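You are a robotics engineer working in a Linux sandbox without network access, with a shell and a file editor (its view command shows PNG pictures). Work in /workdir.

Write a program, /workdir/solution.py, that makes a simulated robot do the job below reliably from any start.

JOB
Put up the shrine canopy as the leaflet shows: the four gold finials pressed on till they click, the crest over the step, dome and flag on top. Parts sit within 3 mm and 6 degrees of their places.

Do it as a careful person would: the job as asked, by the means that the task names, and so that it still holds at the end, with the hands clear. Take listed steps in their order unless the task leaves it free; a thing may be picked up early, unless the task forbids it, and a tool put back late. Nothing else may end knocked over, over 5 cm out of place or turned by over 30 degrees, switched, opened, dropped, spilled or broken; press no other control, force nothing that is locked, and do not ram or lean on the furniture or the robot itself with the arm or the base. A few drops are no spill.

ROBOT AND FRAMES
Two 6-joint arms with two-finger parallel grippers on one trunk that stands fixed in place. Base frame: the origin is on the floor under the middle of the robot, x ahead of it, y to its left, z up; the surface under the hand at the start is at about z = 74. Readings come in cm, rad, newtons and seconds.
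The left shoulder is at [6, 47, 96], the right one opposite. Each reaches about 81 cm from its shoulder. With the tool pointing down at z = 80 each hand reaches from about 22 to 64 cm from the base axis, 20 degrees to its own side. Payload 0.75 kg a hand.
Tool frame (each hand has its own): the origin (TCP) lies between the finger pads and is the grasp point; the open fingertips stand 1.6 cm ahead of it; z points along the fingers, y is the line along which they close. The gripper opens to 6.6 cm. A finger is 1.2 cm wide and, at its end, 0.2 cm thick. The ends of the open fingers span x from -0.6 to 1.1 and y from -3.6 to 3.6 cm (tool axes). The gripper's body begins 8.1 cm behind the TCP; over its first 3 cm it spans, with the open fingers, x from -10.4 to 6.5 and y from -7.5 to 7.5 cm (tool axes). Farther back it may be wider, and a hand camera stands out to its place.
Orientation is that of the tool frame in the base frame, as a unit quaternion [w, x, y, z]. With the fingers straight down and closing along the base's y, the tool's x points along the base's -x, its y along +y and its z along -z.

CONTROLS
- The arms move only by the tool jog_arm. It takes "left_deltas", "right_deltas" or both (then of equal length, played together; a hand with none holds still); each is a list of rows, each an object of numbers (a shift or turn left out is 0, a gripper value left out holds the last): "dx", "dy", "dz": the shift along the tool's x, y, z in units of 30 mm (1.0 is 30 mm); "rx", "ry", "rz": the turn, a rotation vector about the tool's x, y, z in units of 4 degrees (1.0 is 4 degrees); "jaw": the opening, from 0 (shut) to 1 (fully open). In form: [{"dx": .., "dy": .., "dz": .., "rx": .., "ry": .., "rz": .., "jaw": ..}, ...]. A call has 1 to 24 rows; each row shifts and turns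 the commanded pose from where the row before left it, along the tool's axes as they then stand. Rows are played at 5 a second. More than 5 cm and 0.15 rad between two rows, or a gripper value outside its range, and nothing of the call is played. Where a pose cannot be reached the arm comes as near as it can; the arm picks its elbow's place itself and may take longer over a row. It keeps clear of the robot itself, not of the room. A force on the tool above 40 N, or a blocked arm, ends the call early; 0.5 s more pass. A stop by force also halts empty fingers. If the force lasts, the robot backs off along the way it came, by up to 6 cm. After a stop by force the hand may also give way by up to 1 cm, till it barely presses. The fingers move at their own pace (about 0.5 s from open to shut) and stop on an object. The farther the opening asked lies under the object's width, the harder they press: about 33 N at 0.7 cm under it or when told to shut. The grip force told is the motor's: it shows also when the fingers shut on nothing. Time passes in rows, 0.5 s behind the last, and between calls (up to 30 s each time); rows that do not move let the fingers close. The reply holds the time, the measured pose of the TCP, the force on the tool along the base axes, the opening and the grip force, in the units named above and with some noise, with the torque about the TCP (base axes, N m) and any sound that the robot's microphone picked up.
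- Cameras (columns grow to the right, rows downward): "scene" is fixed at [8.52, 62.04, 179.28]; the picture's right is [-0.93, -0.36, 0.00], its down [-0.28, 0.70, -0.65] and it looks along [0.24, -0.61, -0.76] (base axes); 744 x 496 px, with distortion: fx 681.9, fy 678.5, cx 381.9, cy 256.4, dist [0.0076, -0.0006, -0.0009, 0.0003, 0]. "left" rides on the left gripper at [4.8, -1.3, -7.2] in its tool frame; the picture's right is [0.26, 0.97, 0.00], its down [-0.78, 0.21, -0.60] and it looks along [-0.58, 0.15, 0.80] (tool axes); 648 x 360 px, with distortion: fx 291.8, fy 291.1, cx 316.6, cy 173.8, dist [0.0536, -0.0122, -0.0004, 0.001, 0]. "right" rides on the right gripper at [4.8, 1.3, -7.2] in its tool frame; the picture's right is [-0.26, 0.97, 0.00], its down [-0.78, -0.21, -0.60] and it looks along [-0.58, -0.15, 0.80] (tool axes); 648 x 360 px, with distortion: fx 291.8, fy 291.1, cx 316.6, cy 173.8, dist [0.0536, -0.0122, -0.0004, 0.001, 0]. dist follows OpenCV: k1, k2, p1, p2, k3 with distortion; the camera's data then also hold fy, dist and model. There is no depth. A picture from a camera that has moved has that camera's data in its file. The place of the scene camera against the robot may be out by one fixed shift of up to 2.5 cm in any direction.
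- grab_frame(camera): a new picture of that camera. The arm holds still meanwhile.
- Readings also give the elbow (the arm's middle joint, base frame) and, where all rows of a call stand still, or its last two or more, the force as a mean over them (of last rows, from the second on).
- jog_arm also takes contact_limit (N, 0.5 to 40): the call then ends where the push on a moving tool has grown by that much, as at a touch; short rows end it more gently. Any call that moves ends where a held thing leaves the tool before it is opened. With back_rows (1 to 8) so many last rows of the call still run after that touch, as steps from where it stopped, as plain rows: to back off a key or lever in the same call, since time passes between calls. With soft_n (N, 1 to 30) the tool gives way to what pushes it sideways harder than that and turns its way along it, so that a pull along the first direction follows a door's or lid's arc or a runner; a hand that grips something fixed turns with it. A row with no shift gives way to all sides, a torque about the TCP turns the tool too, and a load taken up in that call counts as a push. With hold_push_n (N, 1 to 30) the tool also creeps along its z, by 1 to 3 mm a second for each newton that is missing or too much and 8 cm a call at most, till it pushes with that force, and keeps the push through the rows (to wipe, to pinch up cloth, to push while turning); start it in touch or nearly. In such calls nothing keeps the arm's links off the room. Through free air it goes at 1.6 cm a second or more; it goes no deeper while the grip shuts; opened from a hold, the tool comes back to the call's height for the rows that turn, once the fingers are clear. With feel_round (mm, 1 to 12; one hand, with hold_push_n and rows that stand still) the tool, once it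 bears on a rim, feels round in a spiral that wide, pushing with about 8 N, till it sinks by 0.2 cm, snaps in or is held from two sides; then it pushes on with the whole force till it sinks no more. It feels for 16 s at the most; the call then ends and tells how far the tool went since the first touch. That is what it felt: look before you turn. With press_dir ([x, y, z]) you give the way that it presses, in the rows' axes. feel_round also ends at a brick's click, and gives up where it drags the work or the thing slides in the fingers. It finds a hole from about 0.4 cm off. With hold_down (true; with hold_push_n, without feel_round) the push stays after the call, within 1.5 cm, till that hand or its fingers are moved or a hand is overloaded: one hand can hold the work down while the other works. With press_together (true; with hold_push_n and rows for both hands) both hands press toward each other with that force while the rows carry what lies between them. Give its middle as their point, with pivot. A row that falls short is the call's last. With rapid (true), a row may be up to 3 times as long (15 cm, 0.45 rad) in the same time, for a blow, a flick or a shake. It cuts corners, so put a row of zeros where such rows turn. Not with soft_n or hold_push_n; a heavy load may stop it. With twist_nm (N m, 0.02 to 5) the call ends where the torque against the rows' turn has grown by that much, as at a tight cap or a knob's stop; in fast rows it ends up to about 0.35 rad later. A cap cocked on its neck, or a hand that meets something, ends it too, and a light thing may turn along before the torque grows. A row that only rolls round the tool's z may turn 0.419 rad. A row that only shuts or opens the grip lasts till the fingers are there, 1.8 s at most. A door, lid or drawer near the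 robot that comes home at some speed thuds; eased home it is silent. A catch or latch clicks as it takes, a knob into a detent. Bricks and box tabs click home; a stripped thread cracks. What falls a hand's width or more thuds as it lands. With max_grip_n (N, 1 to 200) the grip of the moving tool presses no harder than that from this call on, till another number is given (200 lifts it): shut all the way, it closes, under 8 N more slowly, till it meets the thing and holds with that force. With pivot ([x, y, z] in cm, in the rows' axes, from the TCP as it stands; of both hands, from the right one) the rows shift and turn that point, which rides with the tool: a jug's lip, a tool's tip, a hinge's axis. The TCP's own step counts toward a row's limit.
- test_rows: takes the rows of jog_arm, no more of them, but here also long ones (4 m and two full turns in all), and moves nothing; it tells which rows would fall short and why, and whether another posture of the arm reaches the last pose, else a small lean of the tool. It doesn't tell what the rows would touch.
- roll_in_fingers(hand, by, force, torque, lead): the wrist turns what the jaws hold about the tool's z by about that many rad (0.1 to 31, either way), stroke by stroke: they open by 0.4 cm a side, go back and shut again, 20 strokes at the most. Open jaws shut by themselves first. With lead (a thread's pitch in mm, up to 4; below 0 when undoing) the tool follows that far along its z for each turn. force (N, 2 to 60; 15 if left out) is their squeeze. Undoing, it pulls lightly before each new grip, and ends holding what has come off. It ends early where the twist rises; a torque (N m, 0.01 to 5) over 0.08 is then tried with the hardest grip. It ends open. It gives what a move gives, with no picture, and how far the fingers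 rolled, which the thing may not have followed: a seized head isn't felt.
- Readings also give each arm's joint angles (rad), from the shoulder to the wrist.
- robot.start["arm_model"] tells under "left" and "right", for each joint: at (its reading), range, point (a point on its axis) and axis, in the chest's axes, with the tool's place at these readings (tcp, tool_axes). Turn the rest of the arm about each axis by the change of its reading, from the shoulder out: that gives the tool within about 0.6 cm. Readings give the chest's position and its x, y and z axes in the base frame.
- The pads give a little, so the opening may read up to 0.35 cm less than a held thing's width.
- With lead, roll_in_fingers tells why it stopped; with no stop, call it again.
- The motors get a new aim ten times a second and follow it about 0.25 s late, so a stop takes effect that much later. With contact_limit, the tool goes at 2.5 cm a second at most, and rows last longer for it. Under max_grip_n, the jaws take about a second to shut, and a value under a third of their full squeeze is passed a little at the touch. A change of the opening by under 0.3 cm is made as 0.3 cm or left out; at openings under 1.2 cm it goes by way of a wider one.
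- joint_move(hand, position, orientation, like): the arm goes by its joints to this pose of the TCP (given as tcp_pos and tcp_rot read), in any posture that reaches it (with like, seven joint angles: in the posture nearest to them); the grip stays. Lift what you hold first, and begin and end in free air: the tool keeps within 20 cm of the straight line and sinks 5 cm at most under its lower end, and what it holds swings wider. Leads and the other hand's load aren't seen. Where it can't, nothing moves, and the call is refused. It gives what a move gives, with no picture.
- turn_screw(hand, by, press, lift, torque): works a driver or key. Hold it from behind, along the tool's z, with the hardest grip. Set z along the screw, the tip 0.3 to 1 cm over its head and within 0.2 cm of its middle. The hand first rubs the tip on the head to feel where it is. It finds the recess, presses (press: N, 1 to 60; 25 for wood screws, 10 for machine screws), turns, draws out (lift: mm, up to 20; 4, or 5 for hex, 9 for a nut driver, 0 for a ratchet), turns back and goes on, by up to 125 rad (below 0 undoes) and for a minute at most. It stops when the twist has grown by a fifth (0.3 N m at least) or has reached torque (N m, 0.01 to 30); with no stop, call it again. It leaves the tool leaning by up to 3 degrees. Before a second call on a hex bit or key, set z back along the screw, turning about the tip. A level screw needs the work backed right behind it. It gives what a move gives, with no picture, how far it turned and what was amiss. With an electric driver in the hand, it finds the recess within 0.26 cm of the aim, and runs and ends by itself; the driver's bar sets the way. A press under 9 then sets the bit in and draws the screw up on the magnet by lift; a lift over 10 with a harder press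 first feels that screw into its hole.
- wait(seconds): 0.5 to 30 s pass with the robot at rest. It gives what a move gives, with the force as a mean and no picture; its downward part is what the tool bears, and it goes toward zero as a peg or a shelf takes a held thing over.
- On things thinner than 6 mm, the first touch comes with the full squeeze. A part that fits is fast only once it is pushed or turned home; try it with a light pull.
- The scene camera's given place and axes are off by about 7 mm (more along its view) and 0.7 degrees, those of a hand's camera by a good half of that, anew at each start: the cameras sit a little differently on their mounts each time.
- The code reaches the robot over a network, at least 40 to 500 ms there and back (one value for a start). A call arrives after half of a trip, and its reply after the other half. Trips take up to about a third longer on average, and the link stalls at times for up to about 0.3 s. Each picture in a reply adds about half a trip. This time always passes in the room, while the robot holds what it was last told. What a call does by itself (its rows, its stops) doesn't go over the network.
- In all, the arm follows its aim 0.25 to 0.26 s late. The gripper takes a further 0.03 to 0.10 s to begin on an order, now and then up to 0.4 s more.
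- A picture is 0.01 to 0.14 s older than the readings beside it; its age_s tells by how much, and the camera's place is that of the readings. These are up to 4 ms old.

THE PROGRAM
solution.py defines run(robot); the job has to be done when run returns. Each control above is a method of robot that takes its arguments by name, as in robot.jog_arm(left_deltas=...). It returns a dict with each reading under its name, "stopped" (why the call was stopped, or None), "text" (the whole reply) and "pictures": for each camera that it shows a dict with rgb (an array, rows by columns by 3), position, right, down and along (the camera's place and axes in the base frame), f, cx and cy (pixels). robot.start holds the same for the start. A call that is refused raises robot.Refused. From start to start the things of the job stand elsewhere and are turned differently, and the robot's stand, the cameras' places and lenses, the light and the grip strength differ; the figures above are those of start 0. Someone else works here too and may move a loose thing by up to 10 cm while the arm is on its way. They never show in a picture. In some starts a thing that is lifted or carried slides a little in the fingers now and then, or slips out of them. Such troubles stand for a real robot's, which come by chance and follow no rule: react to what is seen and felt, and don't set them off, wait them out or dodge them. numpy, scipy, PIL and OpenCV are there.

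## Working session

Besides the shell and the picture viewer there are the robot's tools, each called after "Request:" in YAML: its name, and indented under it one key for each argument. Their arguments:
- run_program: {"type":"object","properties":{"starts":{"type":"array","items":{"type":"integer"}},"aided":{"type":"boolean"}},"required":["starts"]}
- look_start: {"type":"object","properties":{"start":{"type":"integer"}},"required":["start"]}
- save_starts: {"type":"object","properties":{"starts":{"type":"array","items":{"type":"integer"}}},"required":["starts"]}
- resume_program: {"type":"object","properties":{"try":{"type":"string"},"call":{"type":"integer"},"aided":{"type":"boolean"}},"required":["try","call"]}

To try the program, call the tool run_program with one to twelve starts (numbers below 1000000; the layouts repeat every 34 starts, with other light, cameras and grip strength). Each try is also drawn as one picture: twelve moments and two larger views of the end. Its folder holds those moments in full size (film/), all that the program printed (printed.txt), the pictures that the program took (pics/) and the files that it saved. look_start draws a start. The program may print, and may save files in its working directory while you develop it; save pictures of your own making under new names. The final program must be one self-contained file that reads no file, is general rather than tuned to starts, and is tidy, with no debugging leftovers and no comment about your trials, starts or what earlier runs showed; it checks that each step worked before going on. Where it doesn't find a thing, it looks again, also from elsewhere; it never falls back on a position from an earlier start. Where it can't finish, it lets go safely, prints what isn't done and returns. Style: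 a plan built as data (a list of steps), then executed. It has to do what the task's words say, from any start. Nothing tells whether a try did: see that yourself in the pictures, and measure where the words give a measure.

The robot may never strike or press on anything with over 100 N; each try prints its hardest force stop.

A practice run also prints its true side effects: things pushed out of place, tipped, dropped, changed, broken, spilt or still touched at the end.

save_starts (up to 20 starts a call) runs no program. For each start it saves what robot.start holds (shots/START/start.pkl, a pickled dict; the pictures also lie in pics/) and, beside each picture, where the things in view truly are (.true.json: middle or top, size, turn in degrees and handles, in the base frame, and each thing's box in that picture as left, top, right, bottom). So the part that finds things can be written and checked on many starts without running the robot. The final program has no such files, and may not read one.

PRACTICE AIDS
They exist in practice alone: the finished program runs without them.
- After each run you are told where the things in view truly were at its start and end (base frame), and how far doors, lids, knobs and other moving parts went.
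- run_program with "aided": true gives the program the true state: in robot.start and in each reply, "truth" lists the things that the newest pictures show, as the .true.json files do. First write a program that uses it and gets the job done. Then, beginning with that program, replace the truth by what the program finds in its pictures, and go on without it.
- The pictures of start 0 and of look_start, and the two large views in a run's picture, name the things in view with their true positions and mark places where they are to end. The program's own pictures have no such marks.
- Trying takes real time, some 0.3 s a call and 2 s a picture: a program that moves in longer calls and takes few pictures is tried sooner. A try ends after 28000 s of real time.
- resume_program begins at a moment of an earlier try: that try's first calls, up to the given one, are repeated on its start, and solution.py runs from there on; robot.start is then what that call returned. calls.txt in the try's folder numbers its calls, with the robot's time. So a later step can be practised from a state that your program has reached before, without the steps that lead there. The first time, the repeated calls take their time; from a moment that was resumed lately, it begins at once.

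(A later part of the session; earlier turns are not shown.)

```bash
cd /workdir && sed -n 223,410p runs/031_start2/log.txt | cut -c1-200
```

```text
 692 == crest t 964.0 cpu 158
 692 crest right 10 cost 0.9 15.0 [ 0.1  -0.    2.29]
 699       close 5.0 0 [-0.06 -0.07  0.07] [12.9, 0.6, -4.5]
 699       close 2.0 0 [-0.06 -0.06  3.07] [12.9, 0.6, -4.5]
 700       close 2.0 1 [-0.03 -0.02  0.03] [0.4, -0.6, 5.3]
 701       close 0 0 [-0.03 -0.04  2.08] [0.4, -0.6, 5.3]
 702       close 0 1 [-0.04  0.06  0.07] [3.2, -0.4, 4.5]
 715    followed crest [21 40] [33 43]
 715    tip [0.36 0.26 3.44] rot [-2.56  5.57  4.14] [-4.1, -5.8, -0.2] 18/19 33/43 109/147 134/180 [([35.3, 0.3, 95.9], 8)]
 718    tip [-0.21  0.06  1.05] rot [-0.04  9.    0.24] [12.3, 13.9, -0.3] 4/19 25/41 71/116 125/171 [([35.1, 0.7, 93.7], 11)]
 723    tip [-0.51  0.06 -0.52] rot [-0.51 10.77 -0.03] [2.8, 1.6, 7.3] 4/16 21/29 63/100 112/159 [([35.1, 0.9, 92.4], 11)]
 726    tip [-0.48  0.01 -0.64] rot [-0.76 10.2  -0.13] [10.0, 13.8, 11.0] 0/10 23/23 46/84 113/158 [([35.0, 0.8, 92.3], 10)]
 729    tip [-0.41 -0.04 -0.64] rot [-1.05 10.24 -0.11] [9.7, 15.9, 9.5] 0/11 19/23 39/87 78/154 [([34.8, 0.4, 92.3], 10)]
 732    tip [-0.29 -0.04 -0.66] rot [-1.3  10.06 -0.17] [11.3, 19.1, 10.0] 3/12 26/27 43/80 71/147 [([34.7, 0.1, 92.3], 10)]
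 735    tip [ 0.16 -0.05 -0.1 ] rot [ 0.76  1.03 -0.22] [-8.3, -12.5, 1.1] 3/17 21/26 58/102 104/157 [([34.7, 0.3, 92.6], 5)]
 739    tip [-0.25 -0.13  1.09] rot [-0.02  8.58 -0.36] [11.0, 16.4, 0.0] 6/20 24/43 79/137 86/154 [([34.8, 0.5, 94.0], 10)]
 744    tip [-0.17  0.03 -0.43] rot [-0.24  8.29 -0.27] [2.1, 2.4, 5.2] 1/13 23/29 57/101 109/153 [([34.9, 0.6, 92.5], 9)]
 747    tip [-0.16  0.02 -0.62] rot [-0.37  9.03  0.2 ] [8.7, 11.6, 10.1] 0/10 21/24 51/88 104/148 [([34.9, 0.6, 92.3], 10)]
 750    tip [-0.13  0.02 -0.63] rot [-0.4   9.26  0.36] [8.9, 13.1, 9.5] 0/10 17/25 53/89 106/148 [([34.8, 0.5, 92.3], 10)]
 753    tip [-0.07  0.   -0.63] rot [-0.65  8.96  0.1 ] [9.6, 14.5, 9.3] 0/9 18/24 55/90 104/148 [([34.8, 0.3, 92.3], 10)]
 756    tip [ 0.08 -0.   -0.12] rot [ 0.58  1.1  -0.06] [-8.0, -12.4, 0.2] 1/11 16/21 53/95 109/155 [([34.8, 0.7, 92.5], 4)]
 762    followed crest [25 47] [38 50]
 762    tip [-0.06 -0.05  1.89] rot [ 0.14  0.15 -0.14] [2.7, 2.5, -5.1] 5/19 38/50 72/119 61/70 [([34.8, 0.8, 94.4], 4)]
 765    followed crest [26 48] [39 48]
 765    tip [-0.13  0.12  1.34] rot [-0.55  7.67  1.02] [10.3, 15.8, -0.4] 8/21 39/48 88/133 55/66 [([34.9, 0.6, 93.8], 11)]
 771    tip [-0.41  0.13 -0.23] rot [0.03 8.22 0.94] [2.4, 1.9, 8.6] 4/14 24/35 64/96 37/56 [([34.9, 0.9, 92.4], 11)]
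 774    tip [-0.54  0.14 -0.46] rot [ 0.32 10.29  0.64] [5.6, 7.4, 10.8] 2/13 21/29 59/95 33/61 [([34.9, 1.1, 92.3], 11)]
 777    tip [-0.39  0.13 -0.49] rot [ 0.6  10.7   0.55] [8.0, 13.3, 10.8] 1/14 23/30 64/95 49/64 [([34.8, 0.8, 92.3], 11)]
 780    tip [-0.24  0.11 -0.48] rot [ 0.53 10.82  0.45] [8.8, 15.4, 11.4] 0/10 24/31 64/99 35/68 [([34.8, 0.5, 92.3], 11)]
 783    tip [-0.04  0.06 -0.49] rot [ 0.2  10.9   0.08] [10.0, 15.9, 11.3] 0/10 21/26 55/96 35/67 [([34.6, 0.3, 92.3], 11)]
 786    tip [0.22 0.04 0.05] rot [ 0.81  0.25 -0.38] [-7.9, -12.9, 2.3] 1/13 20/26 60/102 48/57 [([34.7, 0.8, 92.6], 5)]
 790    tip [-0.34 -0.07  1.4 ] rot [-0.97  7.22  0.48] [10.4, 15.4, 0.7] 6/19 35/49 86/142 56/66 [([34.7, 0.9, 93.9], 10)]
 795    tip [-0.41  0.15 -0.26] rot [-0.69  8.55  0.44] [3.2, 4.0, 8.6] 1/14 24/34 60/92 52/64 [([34.8, 1.0, 92.4], 10)]
 798    tip [-0.5   0.17 -0.38] rot [-0.33 10.15  0.15] [7.2, 8.9, 10.3] 4/16 24/30 64/94 39/65 [([34.9, 1.1, 92.4], 11)]
 801    tip [-0.33  0.17 -0.41] rot [-0.12 10.53  0.21] [8.8, 13.7, 9.9] 3/15 27/31 64/91 45/66 [([34.8, 0.8, 92.3], 11)]
 804    tip [-0.16  0.16 -0.43] rot [-0.17 11.08  0.11] [10.0, 15.3, 9.8] 3/13 23/27 57/96 39/75 [([34.7, 0.5, 92.4], 11)]
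 807    tip [ 0.02  0.14 -0.42] rot [-0.37 11.13 -0.06] [11.1, 16.9, 9.6] 2/12 21/26 65/97 38/71 [([34.6, 0.3, 92.4], 11)]
 810    tip [0.26 0.1  0.12] rot [ 0.93  0.1  -0.28] [-7.8, -13.5, 2.1] 4/20 19/26 56/106 48/62 [([34.7, 0.8, 92.6], 6)]
 813    tip [ 0.21 -0.01  1.69] rot [ 1.12 -0.49 -0.35] [0.2, -0.5, -8.1] 5/19 32/46 67/128 56/72 [([34.6, 0.9, 94.2], 6)]
 816    tip [-0.35 -0.04  1.33] rot [-0.98  7.75  0.44] [11.3, 15.6, 1.1] 5/19 40/48 84/140 54/69 [([34.6, 1.0, 93.8], 10)]
 821    tip [-0.45  0.24 -0.22] rot [-0.45  8.75 -0.02] [4.3, 3.1, 9.6] 4/18 24/33 60/95 44/68 [([34.8, 1.2, 92.4], 11)]
 825    tip [-0.27  0.02  1.19] rot [-0.57  8.57 -0.66] [12.1, 14.6, 0.2] 3/22 40/49 91/145 60/71 [([34.5, 1.1, 93.6], 11)]
 830    tip [-0.53  0.09  0.34] rot [-0.32  8.19 -0.8 ] [3.7, 3.6, 12.8] 4/19 32/42 60/103 37/67 [([34.6, 1.4, 92.8], 11)]
 835    tip [-0.59  0.18  1.8 ] rot [-0.59  8.25 -1.05] [0.6, 1.5, -6.3] 0/22 38/49 94/153 53/58 [([34.7, 1.4, 94.3], 11)]
 838    tip [-0.31  0.04  1.12] rot [ 0.19  8.71 -0.29] [10.5, 13.8, 0.5] 0/22 38/46 87/148 46/52 [([34.5, 1.1, 93.6], 11)]
 843    tip [-0.43  0.09  0.28] rot [ 0.61  9.4  -0.39] [3.4, 2.4, 11.4] 2/21 30/40 67/110 27/48 [([34.6, 1.3, 92.9], 12)]
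 847    tip [-0.42 -0.11  1.33] rot [-0.26  9.02  0.02] [-7.1, -8.6, -0.7] 0/21 36/43 92/151 40/45 [([34.4, 1.3, 93.8], 12)]
 852    tip [-0.45  0.07  0.3 ] rot [ 0.2   9.91 -0.15] [0.0, 2.6, 10.3] 0/21 30/42 63/113 21/41 [([34.5, 1.4, 92.9], 12)]
 857    tip [-0.41  0.15  1.93] rot [ 0.57  9.88 -0.46] [2.2, 2.1, -7.2] 0/21 37/43 106/166 60/68 [([34.6, 1.3, 94.4], 12)]
 857 !! TROUBLE the crest does not go in | fit bring seat run
 864 REFUSED joint_move it found no way there; nothing moved
 866 REFUSED joint_move it found no way there; nothing moved
 879       close 5.0 0 [ 0.24  0.11 -0.5 ] [1.3, -1.4, 4.6]
 879       close 2.0 0 [0.21 0.14 2.5 ] [1.3, -1.4, 4.6]
 880       close 2.0 1 [0.13 0.17 0.05] [-9.4, 4.1, -0.1]
 881       close 2.0 2 [ 0.01  0.14 -0.01] [-8.8, 2.7, -1.5]
 883       close 0 0 [0.02 0.07 1.84] [-7.9, 2.2, -1.8]
 884       close 0 1 [0.12 0.12 0.09] [-9.5, 4.5, 0.8]
 885       close 0 2 [-0.   -0.01 -0.05] [-9.5, 3.6, 0.8]
 895 REFUSED joint_move it found no way there; nothing moved
 908       close 5.0 0 [ 0.14  0.04 -0.16] [-11.4, -10.6, -2.9]
 908       close 2.0 0 [0.13 0.05 2.84] [-11.4, -10.6, -2.9]
 909       close 2.0 1 [0.15 0.12 0.05] [-11.8, -13.8, -3.8]
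 910       close 2.0 2 [ 0.01 -0.01  0.02] [-13.7, -14.7, -4.1]
 911       close 0 0 [-0.28 -0.35  3.32] [-13.7, -14.7, -4.1]
 912       close 0 1 [-0.13  0.24 -0.05] [-17.9, -16.6, -5.0]
 913       close 0 2 [ 0.07 -0.11  0.04] [-11.6, -12.2, -1.9]
 927 REFUSED joint_move it found no way there; nothing moved
 929 REFUSED joint_move it found no way there; nothing moved
 939       close 5.0 0 [-0.06 -0.47  0.26] [-12.1, 9.6, 1.3]
 940       close 5.0 1 [-0.02 -0.17  0.1 ] [-2.1, 2.1, -7.0]
 940       close 2.0 0 [-0.02 -0.24  3.13] [-2.1, 2.1, -7.0]
 941       close 2.0 1 [ 0.1  -0.21  0.11] [-13.9, 13.4, 1.1]
 942       close 2.0 2 [-0.03 -0.32  0.04] [-11.7, 10.4, -0.1]
 944       close 0 0 [ 0.   -0.52  2.08] [-5.3, 4.3, -0.6]
 945       close 0 1 [-0.05 -0.22  0.08] [-16.3, 14.4, 0.6]
 946       close 0 2 [-0.1  -0.25  0.07] [-13.9, 13.0, 0.5]
 952    spots 715 0 [inf inf inf inf inf]
 952    spot costs []
 952 !! TROUBLE there is no spot to lay the crest on | fit bring fetch lay_aside set_down
 966       close 5.0 0 [-0.34 -0.24  0.14] [-13.7, -5.2, 2.0]
 967       close 5.0 1 [-0.12  0.06  0.1 ] [-13.6, -2.1, 2.3]
 967       close 2.0 0 [-0.12  0.13  3.1 ] [-13.6, -2.1, 2.3]
 968       close 2.0 1 [-0.1   0.12  0.15] [-14.0, -6.7, 1.1]
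 969       close 2.0 2 [ 0.02  0.06 -0.04] [-15.1, -6.2, 1.1]
 970       close 0 0 [-0.08  0.15  2.02] [-15.1, -6.2, 1.1]
 971       close 0 1 [-0.07 -0.02  0.06] [-15.6, -5.8, 1.4]
 992       close 5.0 0 [ 0.01 -0.02  0.01] [-6.9, 10.2, 1.0]
 992       close 2.0 0 [ 0.03 -0.05  3.01] [-6.9, 10.2, 1.0]
 993       close 2.0 1 [-0.03 -0.25  0.05] [-10.8, 10.4, 1.1]
 994       close 2.0 2 [-0.01 -0.13 -0.03] [-9.1, 9.5, -0.7]
 996       close 0 0 [ 0.01 -0.05  1.93] [-5.4, 6.2, -0.8]
 997       close 0 1 [-0.03 -0.27  0.11] [-10.4, 10.1, 0.9]
 998       close 0 2 [ 0.01 -0.11 -0.1 ] [-10.4, 11.1, -1.3]
1009 REFUSED joint_move it found no way there; nothing moved
1022       close 5.0 0 [-0.22  0.13 -0.11] [4.2, 0.6, 4.5]
1022       close 2.0 0 [-0.23  0.13  2.89] [4.2, 0.6, 4.5]
1023       close 2.0 1 [ 0.01 -0.12  0.28] [-3.4, -2.9, -7.4]
1024       close 0 0 [-0.03 -0.1   2.26] [-3.4, -2.9, -7.4]
1025       close 0 1 [-0.06 -0.08  0.2 ] [-1.9, -1.9, -6.1]
1026       close 0 2 [-0.   -0.05  0.05] [0.3, -1.5, -8.7]
1031    spots 698 0 [inf inf inf inf inf]
1031    spot costs []
1031 !! TROUBLE there is no spot to lay the crest on | fit bring fetch lay_aside set_down
1040 REFUSED joint_move it found no way there; nothing moved
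1049       close 5.0 0 [-0.09 -0.41  1.17] [1.5, -2.2, 1.8]
1050       close 5.0 1 [ 0.01 -0.13  0.21] [-6.4, 14.2, -0.3]
1050       close 2.0 0 [ 0.02 -0.18  3.24] [-6.4, 14.2, -0.3]
1051       close 2.0 1 [ 0.02 -0.2   0.04] [-7.7, 15.0, 0.7]
1052       close 2.0 2 [ 0.05 -0.09 -0.05] [-6.3, 13.5, -0.6]
1053       close 0 0 [-0.21  0.04  1.73] [-6.3, 13.5, -0.6]
1054       close 0 1 [ 0.04 -0.22  0.05] [-9.5, 14.8, 0.8]
1055       close 0 2 [-0.   -0.06 -0.04] [-9.0, 14.9, -0.3]
1069 REFUSED joint_move it found no way there; nothing moved
1071 REFUSED joint_move it found no way there; nothing moved
1078 REFUSED joint_move it found no way there; nothing moved
1082       close 5.0 0 [-0.23  0.28  0.36] [-9.6, -4.1, 3.2]
1083       close 5.0 1 [-0.1   0.16  0.17] [-3.5, -1.1, -6.3]
1083       close 2.0 0 [-0.13  0.21  3.25] [-3.5, -1.1, -6.3]
1084       close 2.0 1 [-0.13  0.15  0.26] [-2.6, -1.5, -7.6]
1085       close 2.0 2 [-0.03  0.03 -0.05] [-2.1, -2.0, -7.1]
1086       close 0 0 [-0.    0.15  2.04] [-2.1, -2.0, -7.1]
1087       close 0 1 [ 0.03 -0.21  0.13] [-12.7, -6.0, 1.9]
1088       close 0 2 [-0.01  0.   -0.11] [-19.5, -8.9, 0.8]
1105 REFUSED joint_move it found no way there; nothing moved
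1107 REFUSED joint_move it found no way there; nothing moved
1112       close 5.0 0 [-0.15 -0.16 -0.05] [1.4, -0.8, 5.9]
1112       close 2.0 0 [-0.14 -0.16  2.95] [1.4, -0.8, 5.9]
1113       close 2.0 1 [-0.14 -0.2   0.16] [-8.6, 6.2, -0.2]
1114       close 2.0 2 [-0.04 -0.12 -0.05] [-8.5, 5.8, -1.6]
1115       close 0 0 [-0.04 -0.22  1.94] [-8.5, 5.8, -1.6]
1116       close 0 1 [-0.27 -0.06  0.05] [-9.3, 7.8, -0.7]
1117       close 0 2 [-0.22 -0.07 -0.03] [-8.3, 4.7, -2.4]
1123    spots 616 0 [inf inf inf inf inf]
1123    spot costs []
1123 !! TROUBLE there is no spot to lay the crest on | fit bring fetch lay_aside set_down
1128 REFUSED joint_move it found no way there; nothing moved
1134 REFUSED joint_move it found no way there; nothing moved
1136 REFUSED joint_move it found no way there; nothing moved
1145       close 5.0 0 [-0.   -0.08  0.04] [-15.7, -5.2, 1.9]
1145       close 2.0 0 [ 0.01 -0.06  3.04] [-15.7, -5.2, 1.9]
1146       close 2.0 1 [-0.01 -0.04  0.07] [-17.6, -7.5, 0.7]
1147       close 0 0 [ 0.02 -0.04  1.99] [-17.6, -7.5, 0.7]
1148       close 0 1 [-0.   -0.02  0.05] [-18.8, -7.1, 0.4]
1168       close 5.0 0 [-0.1  -0.15 -0.13] [-10.2, 6.6, 0.2]
1168       close 2.0 0 [-0.06 -0.13  2.87] [-10.2, 6.6, 0.2]
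1169       close 2.0 1 [ 0.   -0.3   0.01] [-15.0, 11.2, -2.7]
1170       close 2.0 2 [ 0.01  0.09 -0.02] [-14.8, 12.0, -3.0]
1171       close 0 0 [0.   0.07 1.86] [-14.8, 12.0, -3.0]
1172       close 0 1 [ 0.11 -0.27 -0.04] [-15.2, 13.1, -2.4]
1173       close 0 2 [ 0.03 -0.01 -0.12] [-16.3, 13.3, -3.4]
1190 REFUSED joint_move it found no way there; nothing moved
1192 REFUSED joint_move it found no way there; nothing moved
1198       close 5.0 0 [-0.31 -0.11  0.06] [-6.6, -7.1, 4.4]
1199       close 5.0 1 [-0.01 -0.11  0.01] [1.7, 1.0, -6.5]
1199       close 2.0 0 [-0.06 -0.18  3.03] [1.7, 1.0, -6.5]
1200       close 2.0 1 [ 0.06 -0.07  0.16] [-8.6, -7.1, 2.5]
1201       close 0 0 [-0.   -0.1   2.15] [-8.6, -7.1, 2.5]
1202       close 0 1 [ 0.07 -0.1   0.09] [-9.2, -6.5, 2.5]
1203       close 0 2 [-0.   -0.03  0.01] [-9.4, -6.3, 0.6]
1208    spots 658 0 [inf inf inf inf inf]
1208    spot costs []
1208 !! TROUBLE there is no spot to lay the crest on | fit bring fetch lay_aside set_down
1211 REFUSED joint_move it found no way there; nothing moved
1224       close 5.0 0 [ 0.12 -0.21 -0.32] [1.9, -2.4, 4.4]
1224       close 2.0 0 [ 0.12 -0.22  2.68] [1.9, -2.4, 4.4]
1225       close 2.0 1 [ 0.13 -0.22 -0.05] [-9.9, 11.6, -1.7]
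1226       close 2.0 2 [ 0.01  0.01 -0.09] [-11.1, 11.7, -2.9]
1227       close 0 0 [ 0.08 -0.01  1.84] [-11.1, 11.7, -2.9]
1228       close 0 1 [ 0.08 -0.16 -0.14] [-11.5, 12.3, -1.2]
1229       close 0 2 [ 0.06 -0.17 -0.15] [-8.5, 9.4, -2.9]
1248    tip [-0.29 -0.12  0.88] rot [-1.54 -6.41 -0.16] [12.0, -16.1, 2.0] 28/30 32/34 77/93 106/126 [([35.0, 1.0, 93.6], 7)]
1251    tip [0.41 0.01 1.27] rot [ 0.05 -9.31 -0.14] [11.7, -16.3, 1.3] 26/30 30/31 90/116 115/126 [([35.0, 0.5, 94.1], 9)]
1257    tip [ 0.37  0.   -0.25] rot [  0.49 -10.15  -0.25] [12.8, -16.3, 0.6] 23/23 25/25 86/101 101/113 [([35.0, 0.6, 92.6], 10)]
1260    tip [ 0.39  0.04 -0.49] rot [  0.57 -10.42  -0.27] [6.6, -9.8, 1.9] 23/24 26/26 71/94 96/108 [([35.1, 0.6, 92.3], 10)]
1263    tip [ 0.3   0.01 -0.49] rot [  0.54 -10.4   -0.15] [10.7, -16.2, 5.6] 24/24 23/24 70/89 94/106 [([35.0, 0.9, 92.3], 10)]
1266    tip [ 0.06 -0.06 -0.46] rot [  0.56 -10.84  -0.28] [10.0, -16.5, 5.3] 24/25 28/28 71/93 99/115 [([34.9, 1.3, 92.3], 10)]
1269    tip [ 0.02 -0.05 -0.47] rot [  0.46 -10.97  -0.14] [8.6, -16.1, 4.3] 24/24 22/22 67/87 100/118 [([35.0, 1.4, 92.3], 10)]
1272    tip [-0.07 -0.08 -0.54] rot [ 0.1   0.14 -0.07] [-12.7, 17.3, -4.6] 23/24 16/16 77/93 81/93 [([35.0, 0.9, 92.0], 1)]
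1275    tip [-0.06  0.01 -0.85] rot [ 0.34  0.01 -0.55] [3.8, -7.3, 7.6] 27/27 14/14 70/82 75/84 [([35.0, 0.7, 91.6], 1)]
1278    tip [-0.07  0.04 -0.89] rot [ 0.07 -0.21 -0.22] [-8.2, 12.3, 1.5] 27/28 17/17 61/80 64/79 [([35.1, 0.6, 91.6], 0)]
1281    tip [-0.01  0.05 -0.92] rot [0.23 0.03 0.08] [-4.8, 8.6, 6.1] 29/32 17/18 70/88 54/72 [([35.1, 0.4, 91.6], 0)]
1286    seated [-0.04  0.04  0.1  -0.06  0.07  0.04] 40/40 37/37 [([35.1, 0.5, 91.6], 0)]
1293    confirm crest [True, True]
1293 == dome t 1785.8 cpu 254
1293 dome right 526 cost 5.4 120.0 [0.09 0.33 1.4 ]
1301       close 5.0 0 [-0.09 -0.09  0.11] [1.8, 1.0, 4.9]
1301       close 2.0 0 [-0.09 -0.09  3.11] [1.8, 1.0, 4.9]
```

```bash
cd /workdir && cat tmp/z1.py; sed -n 1,400p src/45_finding.py
```

```text
"""zoom on a thing in pictures: z1.py run name calls..."""
import sys; sys.path.insert(0,'/workdir/dev')
from off import *
run=sorted(glob.glob('/workdir/runs/'+sys.argv[1]+'*'))[0]; name=sys.argv[2]
log,S,F=snaps(run); ims=[]
ix=int(os.environ.get('IX',0)); R=int(os.environ.get('R',60))
for k in map(int,sys.argv[3:]):
    s=min(S,key=lambda s:abs(s['call']-k))
    W,v=restore_snap(log,s,F); t=[t for t in W.things if t.name==name][ix]
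    P=apply(inv(W.camera(v.hand))@W.pose(t),t.shape.corners); px=v.lens.project(P); c=(px.min(0)+px.max(0))/2; r=max(25,(px.max(0)-px.min(0)).max()/2+10)
    sc=200/r
    M=np.array([[sc,0,200-sc*c[0]],[0,sc,200-sc*c[1]]])
    im=cv2.warpAffine(np.clip(v.image,0,255).astype(np.uint8),M,(400,400),flags=cv2.INTER_CUBIC)
    raw=im.copy()
    things=[t]+[u for u in W.things if u is not t and not u.lost]
    placed=W.in_camera(v.hand,things); e=visible_edges(v.lens,placed,1); p,n,m=e.drawn(v.lens,placed)
    off=v.find_edges(p,n,e.sides,np.full(len(p),2.5)) if len(p) else []
    for q,o in zip(p,off): cv2.circle(im,tuple(int(x) for x in M@np.r_[q,1]),2,(0,255,0) if abs(o)<1.2 else (255,0,255),-1)
    cv2.putText(im,'%d %s'%(s['call'],v.hand),(4,14),0,0.5,(255,255,255),1)
    ims.append(im)
    if os.environ.get('RAW'): ims.append(raw)
while len(ims)%4: ims.append(0*ims[0])
cv2.imwrite('/workdir/tmp/m1.png',np.vstack([np.hstack(ims[i:i+4]) for i in range(0,len(ims),4)])[...,::-1])
# ---------------------------------------------------------------- finding things

# The colour by which a thing is first spotted, and the tilts (degrees) at which it can rest.
KEY_COLOUR = {"parts tray": WOOD, "roof tray": WOOD, "plinth": RED, "roof": RED, "screen": BLUE, "railing": WHITE,
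              "crest": YELLOW, "pillar": GREEN, "finial": YELLOW, "dome": YELLOW, "flag": ORANGE}
TILTS = {"screen": (90, -90, 0), "railing": (90, 0), "crest": (90, -90, 0), "pillar": (90, 0), "finial": (90, 0),
         "dome": (0, 123), "flag": (96, -96, 0)}


def plate_play(depth):
    """A plate may lean in its slot, hang in it by one corner, or stand beside it."""
    half = shift(0, 0, depth / 2)
    return np.concatenate([inv(half) @ turn(0, np.arange(-12, 13, 3) * DEG) @ half,
                           half @ turn(1, np.array([-12, -6, 6, 12]) * DEG),
                           shift(0, np.linspace(-0.8, 0.8, 5), depth)]), spread(0.08, 0.1, 1.5, 1.5)


# Other poses that a thing can have in its place and that look much alike, and how exact each such guess is.
PLAY = {"flag": (turn(2, np.arange(24, 340, 12) * DEG), spread(0.05, 0.05, 3, 5)),
        "plinth": (turn(2, np.array([180 * DEG])), spread(0.3, 0.02, 0.05, 2)),
        "screen": plate_play(1.4), "railing": plate_play(1.4), "crest": plate_play(1.0)}
IN_GRIP = np.array([shift(x, 0, z) @ turn(1, swing * DEG)
                    for x, z, swing in product((-1.2, 0, 1.2), (-1.2, 0, 1.2), range(-30, 31, 15))])


def resting_poses(name):
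    """Ways to rest on a surface, with the key colour over the origin; and the height of that colour."""
    shape = SHAPES[name]
    for tilt in TILTS.get(name, (0,)):
        pose = turn(0, tilt * DEG)
        middle = apply(pose, shape.balls[shape.colours == KEY_COLOUR[name], :3])
        middle = middle[middle[:, 2] > middle[:, 2].mean() - 0.5].mean(0)
        lowest = apply(pose, shape.corners)[:, 2].min()
        step = 360 if name in TURNED and tilt == 0 else 20
        yield turn(2, np.arange(0, 360, step) * DEG) @ shift(-middle[0], -middle[1], -lowest) @ pose, middle[2] - lowest


def seeds(world, view, thing, height):
    """Places on the table or a board with much of the thing's key colour that nothing else explains."""
    key, camera = KEY_COLOUR[thing.name], world.camera(view.hand)
    fit = np.maximum(view.colours[..., key], view.colours[..., YELLOW] * (key == ORANGE))
    cells = np.argwhere(fit > 0.5)
    cells = cells[RNG.permutation(len(cells))[:6000]]
    rays = view.lens.rays(2.0 * cells[:, ::-1] + 0.5)
    things = [t for t in world.things if not t.lost]
    depth, colour, owner = Scene(world.in_camera(view.hand, things)).cast(rays)
    rays = rays @ camera[:3, :3].T
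    on_board = np.isin(owner, [k for k, t in enumerate(things) if t.name in BOARDS + ("roof",)])
    unexplained = (view.colours[cells[:, 0], cells[:, 1], colour] < 0.5) | (colour == WOOD) & (fit[tuple(cells.T)] > 0.9) & (key != WOOD)
    free = (owner < 0) | on_board & unexplained
    floor = np.where(on_board, camera[2, 3] + np.where(on_board, depth, 0) * rays[:, 2], TABLE)
    depth = (floor + height - camera[2, 3]) / np.minimum(rays[:, 2], -1e-3)
    points = np.c_[camera[:2, 3] + depth[:, None] * rays[:, :2], floor]
    low, high = (15, 80) if world.blind() else world.trays_x() + np.array([-25, 25])
    points = points[free & (depth < 75) & (points[:, 0] > low) & (points[:, 0] < high) & (np.abs(points[:, 1]) < 90)][:700]
    apart = norm(points[:, None] - points, axis=2) / (0.8 * thing.shape.radius)
    left = np.ones(len(points), bool)
    for _ in range(4):
        if left.sum() < 5:
            return
        near = left & (apart[(np.exp(-apart ** 2) @ left * left).argmax()] < 1)
        left &= ~near
        yield np.r_[points[near, :2].mean(0), np.median(points[near, 2])]


def worth_of(matched, expected):
    return matched - 1.2 * (expected - matched)


def clearly_better(matched, expected):
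    return max(15, worth_of(matched, expected) + 0.4 * expected + 5)


def try_poses(world, view, thing, poses, sigma, to_beat):
    """Fit a thing from each of some poses, and keep the best fit that beats a worth; returns what that matched."""
    before, best, family = world.snapshot(), (None, {}), world.family(thing)
    for pose in poses:
        world.put(thing, pose, thing.parent, sigma)
        seen = world.fit(view, world.snapshot(), [t for t in world.things if t not in family])
        worth = worth_of(*world.tally(seen, thing))
        if worth > to_beat:
            best, to_beat = (world.snapshot(), seen), worth
        world.restore(before)
    world.restore(best[0] or before)
    return best[1]


def follow_in_grip(world, view, part, matched, expected):
    """Seek a held part that a picture doesn't bear out in other poses between the fingers; returns what matched."""
    if part.edge_on(view.hand) or expected < 25 or matched > 0.55 * expected:
        return {}
    poses = np.concatenate([IN_GRIP @ part.pose] + [part.pose @ PLAY["flag"][0]] * (part.name == "flag"))
    return try_poses(world, view, part, poses, SLID, clearly_better(matched, expected))


def locate(world, view, thing, to_beat=12):
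    """Try to find a lost thing, with all that stands on it, in a picture that is already fitted."""
    back = inv(world.camera(view.hand))
    members = [(t.shape, inv(thing.pose) @ world.pose(t)) for t in world.family(thing)]
    others = world.in_camera(view.hand, world.things)
    board, guesses = thing.name in BOARDS, []
    sigma = spread(0.25 * thing.shape.radius, 0.02 if board else 0.4, 0.05 if board else 5, 8)
    for poses, height in resting_poses(thing.name):
        for seed in seeds(world, view, thing, height):
            here = []
            for pose in shift(seed) @ poses:
                placed = [(shape, back @ pose @ own) for shape, own in members]
                edges = visible_edges(view.lens, placed + others, len(placed))
                if len(edges.owners) >= 20:
                    pixels, normals, moves = edges.drawn(view.lens, placed)
                    about = adjoint(inv(pose) @ shift(seed + (0, 0, height))) * sigma
                    moves = moves @ np.array([adjoint(inv(own)) @ about for _, own in members])[edges.owners]
                    some = slice(None, None, 1 + len(pixels) // 120)
                    draw, score = view.search(pixels[some], normals[some], edges.sides[some], moves[some], 120)
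                    here.append((score * len(pixels) ** 0.5, pose @ from_twist(about @ draw)))
            guesses += sorted(here, key=lambda guess: -guess[0])[:4 if board else 2]
    poses = [pose for _, pose in sorted(guesses, key=lambda guess: -guess[0])[:4 if board else 20]]
    return try_poses(world, view, thing, poses, sigma + spread(1.0 * board, 0, 0, 0), max(to_beat, 50 * board))
```

```bash
cd /workdir && cat src/40_world.py; grep -n "grab_frame" runs/031_start2/calls.txt | sed -n '/^7[0-4][0-9]:/p' | head -40
```

```text
# ---------------------------------------------------------------- the model of the table

def spread(xy, z, lean, yaw):
    """Standard deviations of a pose; the two angles are in degrees."""
    return np.array([xy, xy, z, lean * DEG, lean * DEG, yaw * DEG])


JOINT_SPREAD = np.array([1.0, 1.0, 1.2, 2.0, 2.5, 2.5]) * DEG
MOUNT_SPREAD = spread(0.35, 0.35, 0.35, 0.35)
WOBBLE_SPREAD = spread(0.07, 0.07, 0.12, 0.12)
MODEL_SPREAD = spread(0.012, 0.015, 0.1, 0.1)
SEATED = spread(0.04, 0.03, 0.5, 0.6)
PUSHED = spread(1.5, 0.01, 0.01, 6)
SLID = np.array([0.5, 0.05, 0.6, 2 * DEG, 9 * DEG, 2 * DEG])
NOWHERE = shift(0, 0, -1000)


@dataclass(eq=False)
class Thing:
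    """A body in the model. Its pose is relative to its parent: a thing, a hand or None.

    A part that is known to sit in its place in the shrine has that place as its seat.
    A finial that has snapped home is fast.
    """
    name: str
    pose: np.ndarray
    parent: object
    index: int
    seat: np.ndarray = None
    last_seen: np.ndarray = None
    fast: bool = False

    @property
    def shape(self):
        return SHAPES[self.name]

    @property
    def state(self):
        return slice(self.index, self.index + 6)

    @property
    def root(self):
        return self.parent.root if isinstance(self.parent, Thing) else self

    @property
    def lost(self):
        return self.root.pose[2, 3] < -500

    def edge_on(self, hand):
        """Whether it is a plate in this hand, whose camera then cannot tell if it slides."""
        return self.name in PLATES and self.parent == hand


class World:
    """Kalman filter over the arms' errors and the poses of all things.

    An arm's errors are its joint offsets, its camera's mount, and a small wobble of the
    tool that holds only near the posture in which it was measured.
    """

    def __init__(self, start):
        self.joints, self.gap = {}, {}
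        self.read(start)
        self.lens = {h: Lens(start["pictures"][h], forward(h, self.joints[h])) for h in HANDS}
        self.errors = {h: np.zeros((3, 6)) for h in HANDS}
        self.measured_at = dict(self.joints)
        self.cov = np.diag(np.tile(np.r_[JOINT_SPREAD, MOUNT_SPREAD, WOBBLE_SPREAD], 2) ** 2)
        self.things = []
        for name, parts in KIT.items():
            holder = self.add(name, NOWHERE, None)
            for part, x, y in parts:
                self.add(part, shift(x, y, TRAY_TOP), holder)

    def read(self, reply):
        """Take over a reply's readings; the tool's pose is read finer than the joints."""
        for hand in HANDS:
            joints = np.delete(reply[f"{hand}_joint angles"], 2)
            tool = shift(reply[f"{hand}_tcp_pos"])
            tool[:3, :3] = Rotation.from_quat(np.roll(reply[f"{hand}_tcp_rot"], -1)).as_matrix()
            self.joints[hand] = self.refine(hand, joints, tool)
            self.gap[hand] = reply[f"{hand}_finger_gap"]

    @staticmethod
    def refine(hand, joints, tool):
        weight = 1 / spread(0.012, 0.012, 0.04, 0.04)
        matrix = np.vstack([jacobian(hand, joints) * weight[:, None], np.eye(6) / 0.0006])
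        miss = to_twist(inv(forward(hand, joints)) @ tool) * weight
        return joints + np.linalg.lstsq(matrix, np.r_[miss, np.zeros(6)], rcond=None)[0]

    # -- poses

    def wobble_kept(self, hand):
        return np.exp(-norm(self.joints[hand] - self.measured_at[hand]) / 0.5)

    def tool(self, hand):
        offsets, _, wobble = self.errors[hand]
        return forward(hand, self.joints[hand] + offsets) @ from_twist(wobble * self.wobble_kept(hand))

    def mount(self, hand):
        return self.lens[hand].mount @ from_twist(self.errors[hand][1])

    def camera(self, hand):
        return self.tool(hand) @ self.mount(hand)

    def pose(self, frame):
        if isinstance(frame, Thing):
            return self.pose(frame.parent) @ frame.pose
        return np.eye(4) if frame is None else self.tool(frame)

    def motion(self, frame):
        """Twist of a thing or tool, in the base frame, for each number of the state."""
        if isinstance(frame, Thing):
            matrix = self.motion(frame.parent)
            matrix[:, frame.state] = adjoint(self.pose(frame))
            return matrix
        matrix = np.zeros((6, len(self.cov)))
        if frame is not None:
            at, outer = 18 * HANDS.index(frame), adjoint(self.tool(frame))
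            matrix[:, at:at + 6] = outer @ jacobian(frame, self.joints[frame] + self.errors[frame][0])
            matrix[:, at + 12:at + 18] = outer
        return matrix

    def doubt(self, thing, other, point=(0, 0, 0)):
        """Standard deviations, in the thing's axes, of one of its points against another frame."""
        matrix = adjoint(inv(self.pose(thing) @ shift(point))) @ (self.motion(thing) - self.motion(other))
        return np.sqrt(np.diag(matrix @ self.cov @ matrix.T))

    def named(self, name):
        return next(thing for thing in self.things if thing.name == name)

    def trays_x(self):
        return np.mean([self.named(name).pose[0, 3] for name in BOARDS[:2]])

    def blind(self):
        return any(self.named(name).lost for name in BOARDS)

    def family(self, frame):
        """A thing, or what a hand holds, with all that stands on it."""
        members = [frame] if isinstance(frame, Thing) else []
        return members + [m for thing in self.things if thing.parent == frame for m in self.family(thing)]

    def robot_shapes(self, hand):
        return arm_shapes(links(hand, self.joints[hand] + self.errors[hand][0]) + [self.tool(hand)], self.gap[hand])

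    def placed(self, things):
        return [(thing.shape, self.pose(thing)) for thing in things if not thing.lost]

    # -- changes

    def add(self, name, pose, parent):
        thing = Thing(name, pose, parent, len(self.cov))
        self.cov = np.pad(self.cov, (0, 6))
        self.things.append(thing)
        self.put(thing, pose, parent, SEATED)
        return thing

    def lose(self, thing):
        thing.last_seen = self.pose(thing)[:2, 3]
        self.put(thing, NOWHERE, None, SEATED)

    def put(self, thing, pose, parent, sigma):
        """Give the thing a new pose, and forget the old one."""
        thing.pose, thing.parent, thing.seat = pose, parent, None
        self.cov[thing.state] = self.cov[:, thing.state] = 0
        self.loosen(thing, sigma)

    def loosen(self, thing, sigma):
        """The thing may have moved by so much in its parent's axes; in a hand, about the TCP, where the flag also rolls."""
        matrix = adjoint(inv(thing.pose) @ shift(thing.pose[:3, 3] * (thing.parent not in HANDS)))
        self.cov[thing.state, thing.state] += matrix @ np.diag(sigma ** 2) @ matrix.T
        if thing.name == "flag" and thing.parent in HANDS:
            self.cov[thing.index + 5, thing.index + 5] += sigma[4] ** 2

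    def settle_wobble(self):
        for k, hand in enumerate(HANDS):
            kept, part = self.wobble_kept(hand), slice(18 * k + 12, 18 * k + 18)
            self.errors[hand][2] *= kept
            self.cov[part] *= kept
            self.cov[:, part] *= kept
            self.cov[part, part] += np.diag((1.01 - kept ** 2) * WOBBLE_SPREAD ** 2)
            self.measured_at[hand] = self.joints[hand]

    def snapshot(self):
        return {h: e.copy() for h, e in self.errors.items()}, {t: t.pose for t in self.things}, self.cov.copy()

    def restore(self, snapshot, change=None):
        errors, poses, cov = snapshot
        self.cov = cov.copy()
        change = np.zeros(len(cov)) if change is None else change
        for k, hand in enumerate(HANDS):
            self.errors[hand] = errors[hand] + change[18 * k:18 * k + 18].reshape(3, 6)
        for thing, pose in poses.items():
            thing.pose = pose @ from_twist(change[thing.state])

    # -- measuring

    def in_camera(self, hand, things):
        """The things, and after them the robot, as shapes in the camera's frame."""
        back = inv(self.camera(hand))
        placed = self.placed(things) + self.robot_shapes(hand)[:2] + self.robot_shapes(OTHER[hand])
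        return [(shape, back @ pose) for shape, pose in placed]

    def in_sight(self, hand):
        """The things that a camera may see, and how each moves against it with the state."""
        camera, at = self.camera(hand), 18 * HANDS.index(hand)
        middles = [apply(inv(camera) @ self.pose(t), [t.shape.middle])[0] for t in self.things]
        things = [t for t, m in zip(self.things, middles)
                  if not t.lost and (m[2] * np.array([1.2, 0.7]) + 1.6 * t.shape.radius > np.abs(m[:2])).all()]
        eye = self.motion(hand)
        eye[:, at + 6:at + 12] = adjoint(camera)
        return things, [adjoint(inv(self.pose(t))) @ (self.motion(t) - eye) for t in things]

    def update(self, view):
        """Fit the model to a fresh picture. What has moved on the table or in a hand is sought nearby."""
        self.settle_wobble()
        prior = self.snapshot()
        seen = self.fit_most(view)
        for thing in self.things:
            matched, expected = self.tally(seen, thing)
            if thing.root is thing and not thing.edge_on(view.hand) and expected >= 12 and matched < 0.65 * expected:
                fitted = self.snapshot()
                self.restore(prior)
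                self.loosen(thing, SLID if thing.parent else PUSHED)
                loose, again = self.snapshot(), self.fit_most(view)
                better, of = self.tally(again, thing)
                if better > max(matched + 0.2 * expected, 0.6 * of, 14):
                    prior, seen = loose, again
                else:
                    self.restore(fitted)
        return seen

    def tally(self, seen, thing):
        return np.sum([seen.get(member, (0, 0)) for member in self.family(thing)], 0)

    def fit_most(self, view):
        """Fit, leaving out what doesn't match; returns (edge points matched, expected) for each thing."""
        prior, left_out = self.snapshot(), {}
        for _ in range(3):
            self.restore(prior)
            seen = self.fit(view, prior, left_out)
            wrong = {t: n for t, n in seen.items() if n[1] >= 8 and n[0] < 0.3 * n[1]}
            if not wrong:
                break
            left_out.update(wrong)
        return {**seen, **left_out}

    def align(self, view, things, maps, left_out):
        """A first change of the state, by colours alone, where edges may be far from their places."""
        placed = self.in_camera(view.hand, things)
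        edges = visible_edges(view.lens, placed, len(things))
        pixels, normals, moves = edges.drawn(view.lens, placed)
        values, vectors = np.linalg.eigh(self.cov)
        root = vectors * np.sqrt(np.abs(values))
        moves = moves @ (np.array(maps) @ root)[edges.owners]
        counted = np.array([thing not in left_out for thing in things])[edges.owners]
        unsure = np.nonzero(counted & (norm(moves, axis=(1, 2)) > 3))[0]
        if len(unsure) < 10:
            return np.zeros(len(root))
        some = unsure[::1 + len(unsure) // 250]
        return root @ view.search(pixels[some], normals[some], edges.sides[some], moves[some], 700)[0]

    def fit(self, view, prior, left_out):
        """Iterated Kalman update from the edges in a picture."""
        lens, cov = view.lens, prior[2]
        things, maps = self.in_sight(view.hand)
        if not things:
            return {}
        change, seen, drawn, limit = self.align(view, things, maps, left_out), {}, None, 9.0
        self.restore(prior, change)
        while True:
            placed = self.in_camera(view.hand, things)
            where = lens.project(apply(np.array([pose for _, pose in placed]), [(0, 0, 0), (0, 0, 5), (4, 0, 0)]))
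            if drawn is None or np.abs(where - drawn)[:len(things)].max() > 2.5:
                edges, drawn = visible_edges(lens, placed, len(things)), where
            if not len(edges.owners):
                return seen
            pixels, normals, moves = edges.drawn(lens, placed)
            rows = np.einsum("ni,nij->nj", normals, moves)
            doubts = np.array([m @ cov @ m.T for m in maps])[edges.owners]
            reach = np.minimum(2 + 2.5 * np.sqrt(np.abs(np.einsum("ni,nij,nj->n", rows, doubts, rows))), limit)
            offsets = view.find_edges(pixels, normals, edges.sides, reach)
            found, offsets = np.isfinite(offsets), np.nan_to_num(offsets)
            groups = [(k, np.nonzero(edges.owners == k)[0]) for k, t in enumerate(things) if t not in left_out]
            misses, before = offsets.copy(), change
            for scale in (2.0, 4.0, 5.0):
                weights = found / (np.maximum(0.5, reach / scale) ** 2 + misses ** 2)
                info, pull = np.zeros_like(cov), np.zeros(len(cov))
                for k, mine in groups:
                    own = rows[mine].T * weights[mine] @ rows[mine]
                    soften = maps[k].T @ inv(np.eye(6) + own * MODEL_SPREAD ** 2)
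                    info += soften @ own @ maps[k]
                    pull += soften @ (rows[mine].T @ (weights * offsets)[mine] + own @ maps[k] @ before)
                after = np.linalg.solve(np.eye(len(cov)) + cov @ info, cov)
                change = after @ pull
                steps = np.array([m @ (change - before) for m in maps])
                misses = offsets - (rows * steps[edges.owners]).sum(1)
            self.restore(prior, change)
            self.cov = (after + after.T) / 2
            seen = {things[k]: (int((found & (np.abs(misses) < 1.2))[mine].sum()), len(mine)) for k, mine in groups}
            if limit <= 2.5:
                return seen
            limit = max(2.5, 0.62 * reach.max())

    def foresee(self, hand, joints, thing, other, point):
        """The doubt that would be left after a picture from another posture."""
        kept, now, measured_at = self.snapshot(), self.joints[hand], dict(self.measured_at)
        self.joints[hand] = joints - self.errors[hand][0]
        self.settle_wobble()
        things, maps = self.in_sight(hand)
        if thing in things:
            placed, info = self.in_camera(hand, things), np.zeros_like(self.cov)
            edges = visible_edges(self.lens[hand], placed, len(things))
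            rows = np.einsum("ni,nij->nj", *edges.drawn(self.lens[hand], placed)[1:])
            for k, matrix in enumerate(maps):
                own = rows[edges.owners == k].T @ rows[edges.owners == k]
                info += matrix.T @ inv(np.eye(6) + own * MODEL_SPREAD ** 2) @ own @ matrix
            self.cov = np.linalg.solve(np.eye(len(info)) + self.cov @ info, self.cov)
        doubt = self.doubt(thing, other, point)
        self.joints[hand], self.measured_at = now, measured_at
        self.restore(kept)
        return doubt


701:701 977.7 s grab_frame
705:705 984.0 s grab_frame
709:709 989.3 s grab_frame
714:714 998.2 s grab_frame
715:715 998.7 s grab_frame
717:717 1005.5 s grab_frame
718:718 1006.4 s grab_frame
722:722 1011.4 s grab_frame
723:723 1012.0 s grab_frame
725:725 1013.9 s grab_frame
726:726 1014.7 s grab_frame
728:728 1016.6 s grab_frame
729:729 1017.4 s grab_frame
731:731 1020.0 s grab_frame
732:732 1020.8 s grab_frame
734:734 1025.8 s grab_frame
735:735 1026.7 s grab_frame
738:738 1031.5 s grab_frame
739:739 1032.1 s grab_frame
743:743 1037.3 s grab_frame
744:744 1038.0 s grab_frame
746:746 1039.8 s grab_frame
747:747 1040.6 s grab_frame
749:749 1042.3 s grab_frame
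```

```bash
cd /workdir && RAW=1 python3 tmp/z1.py 031_start2 crest 705 709 714 715 722 723 734 735 762 765
```

```text
(no output)
```

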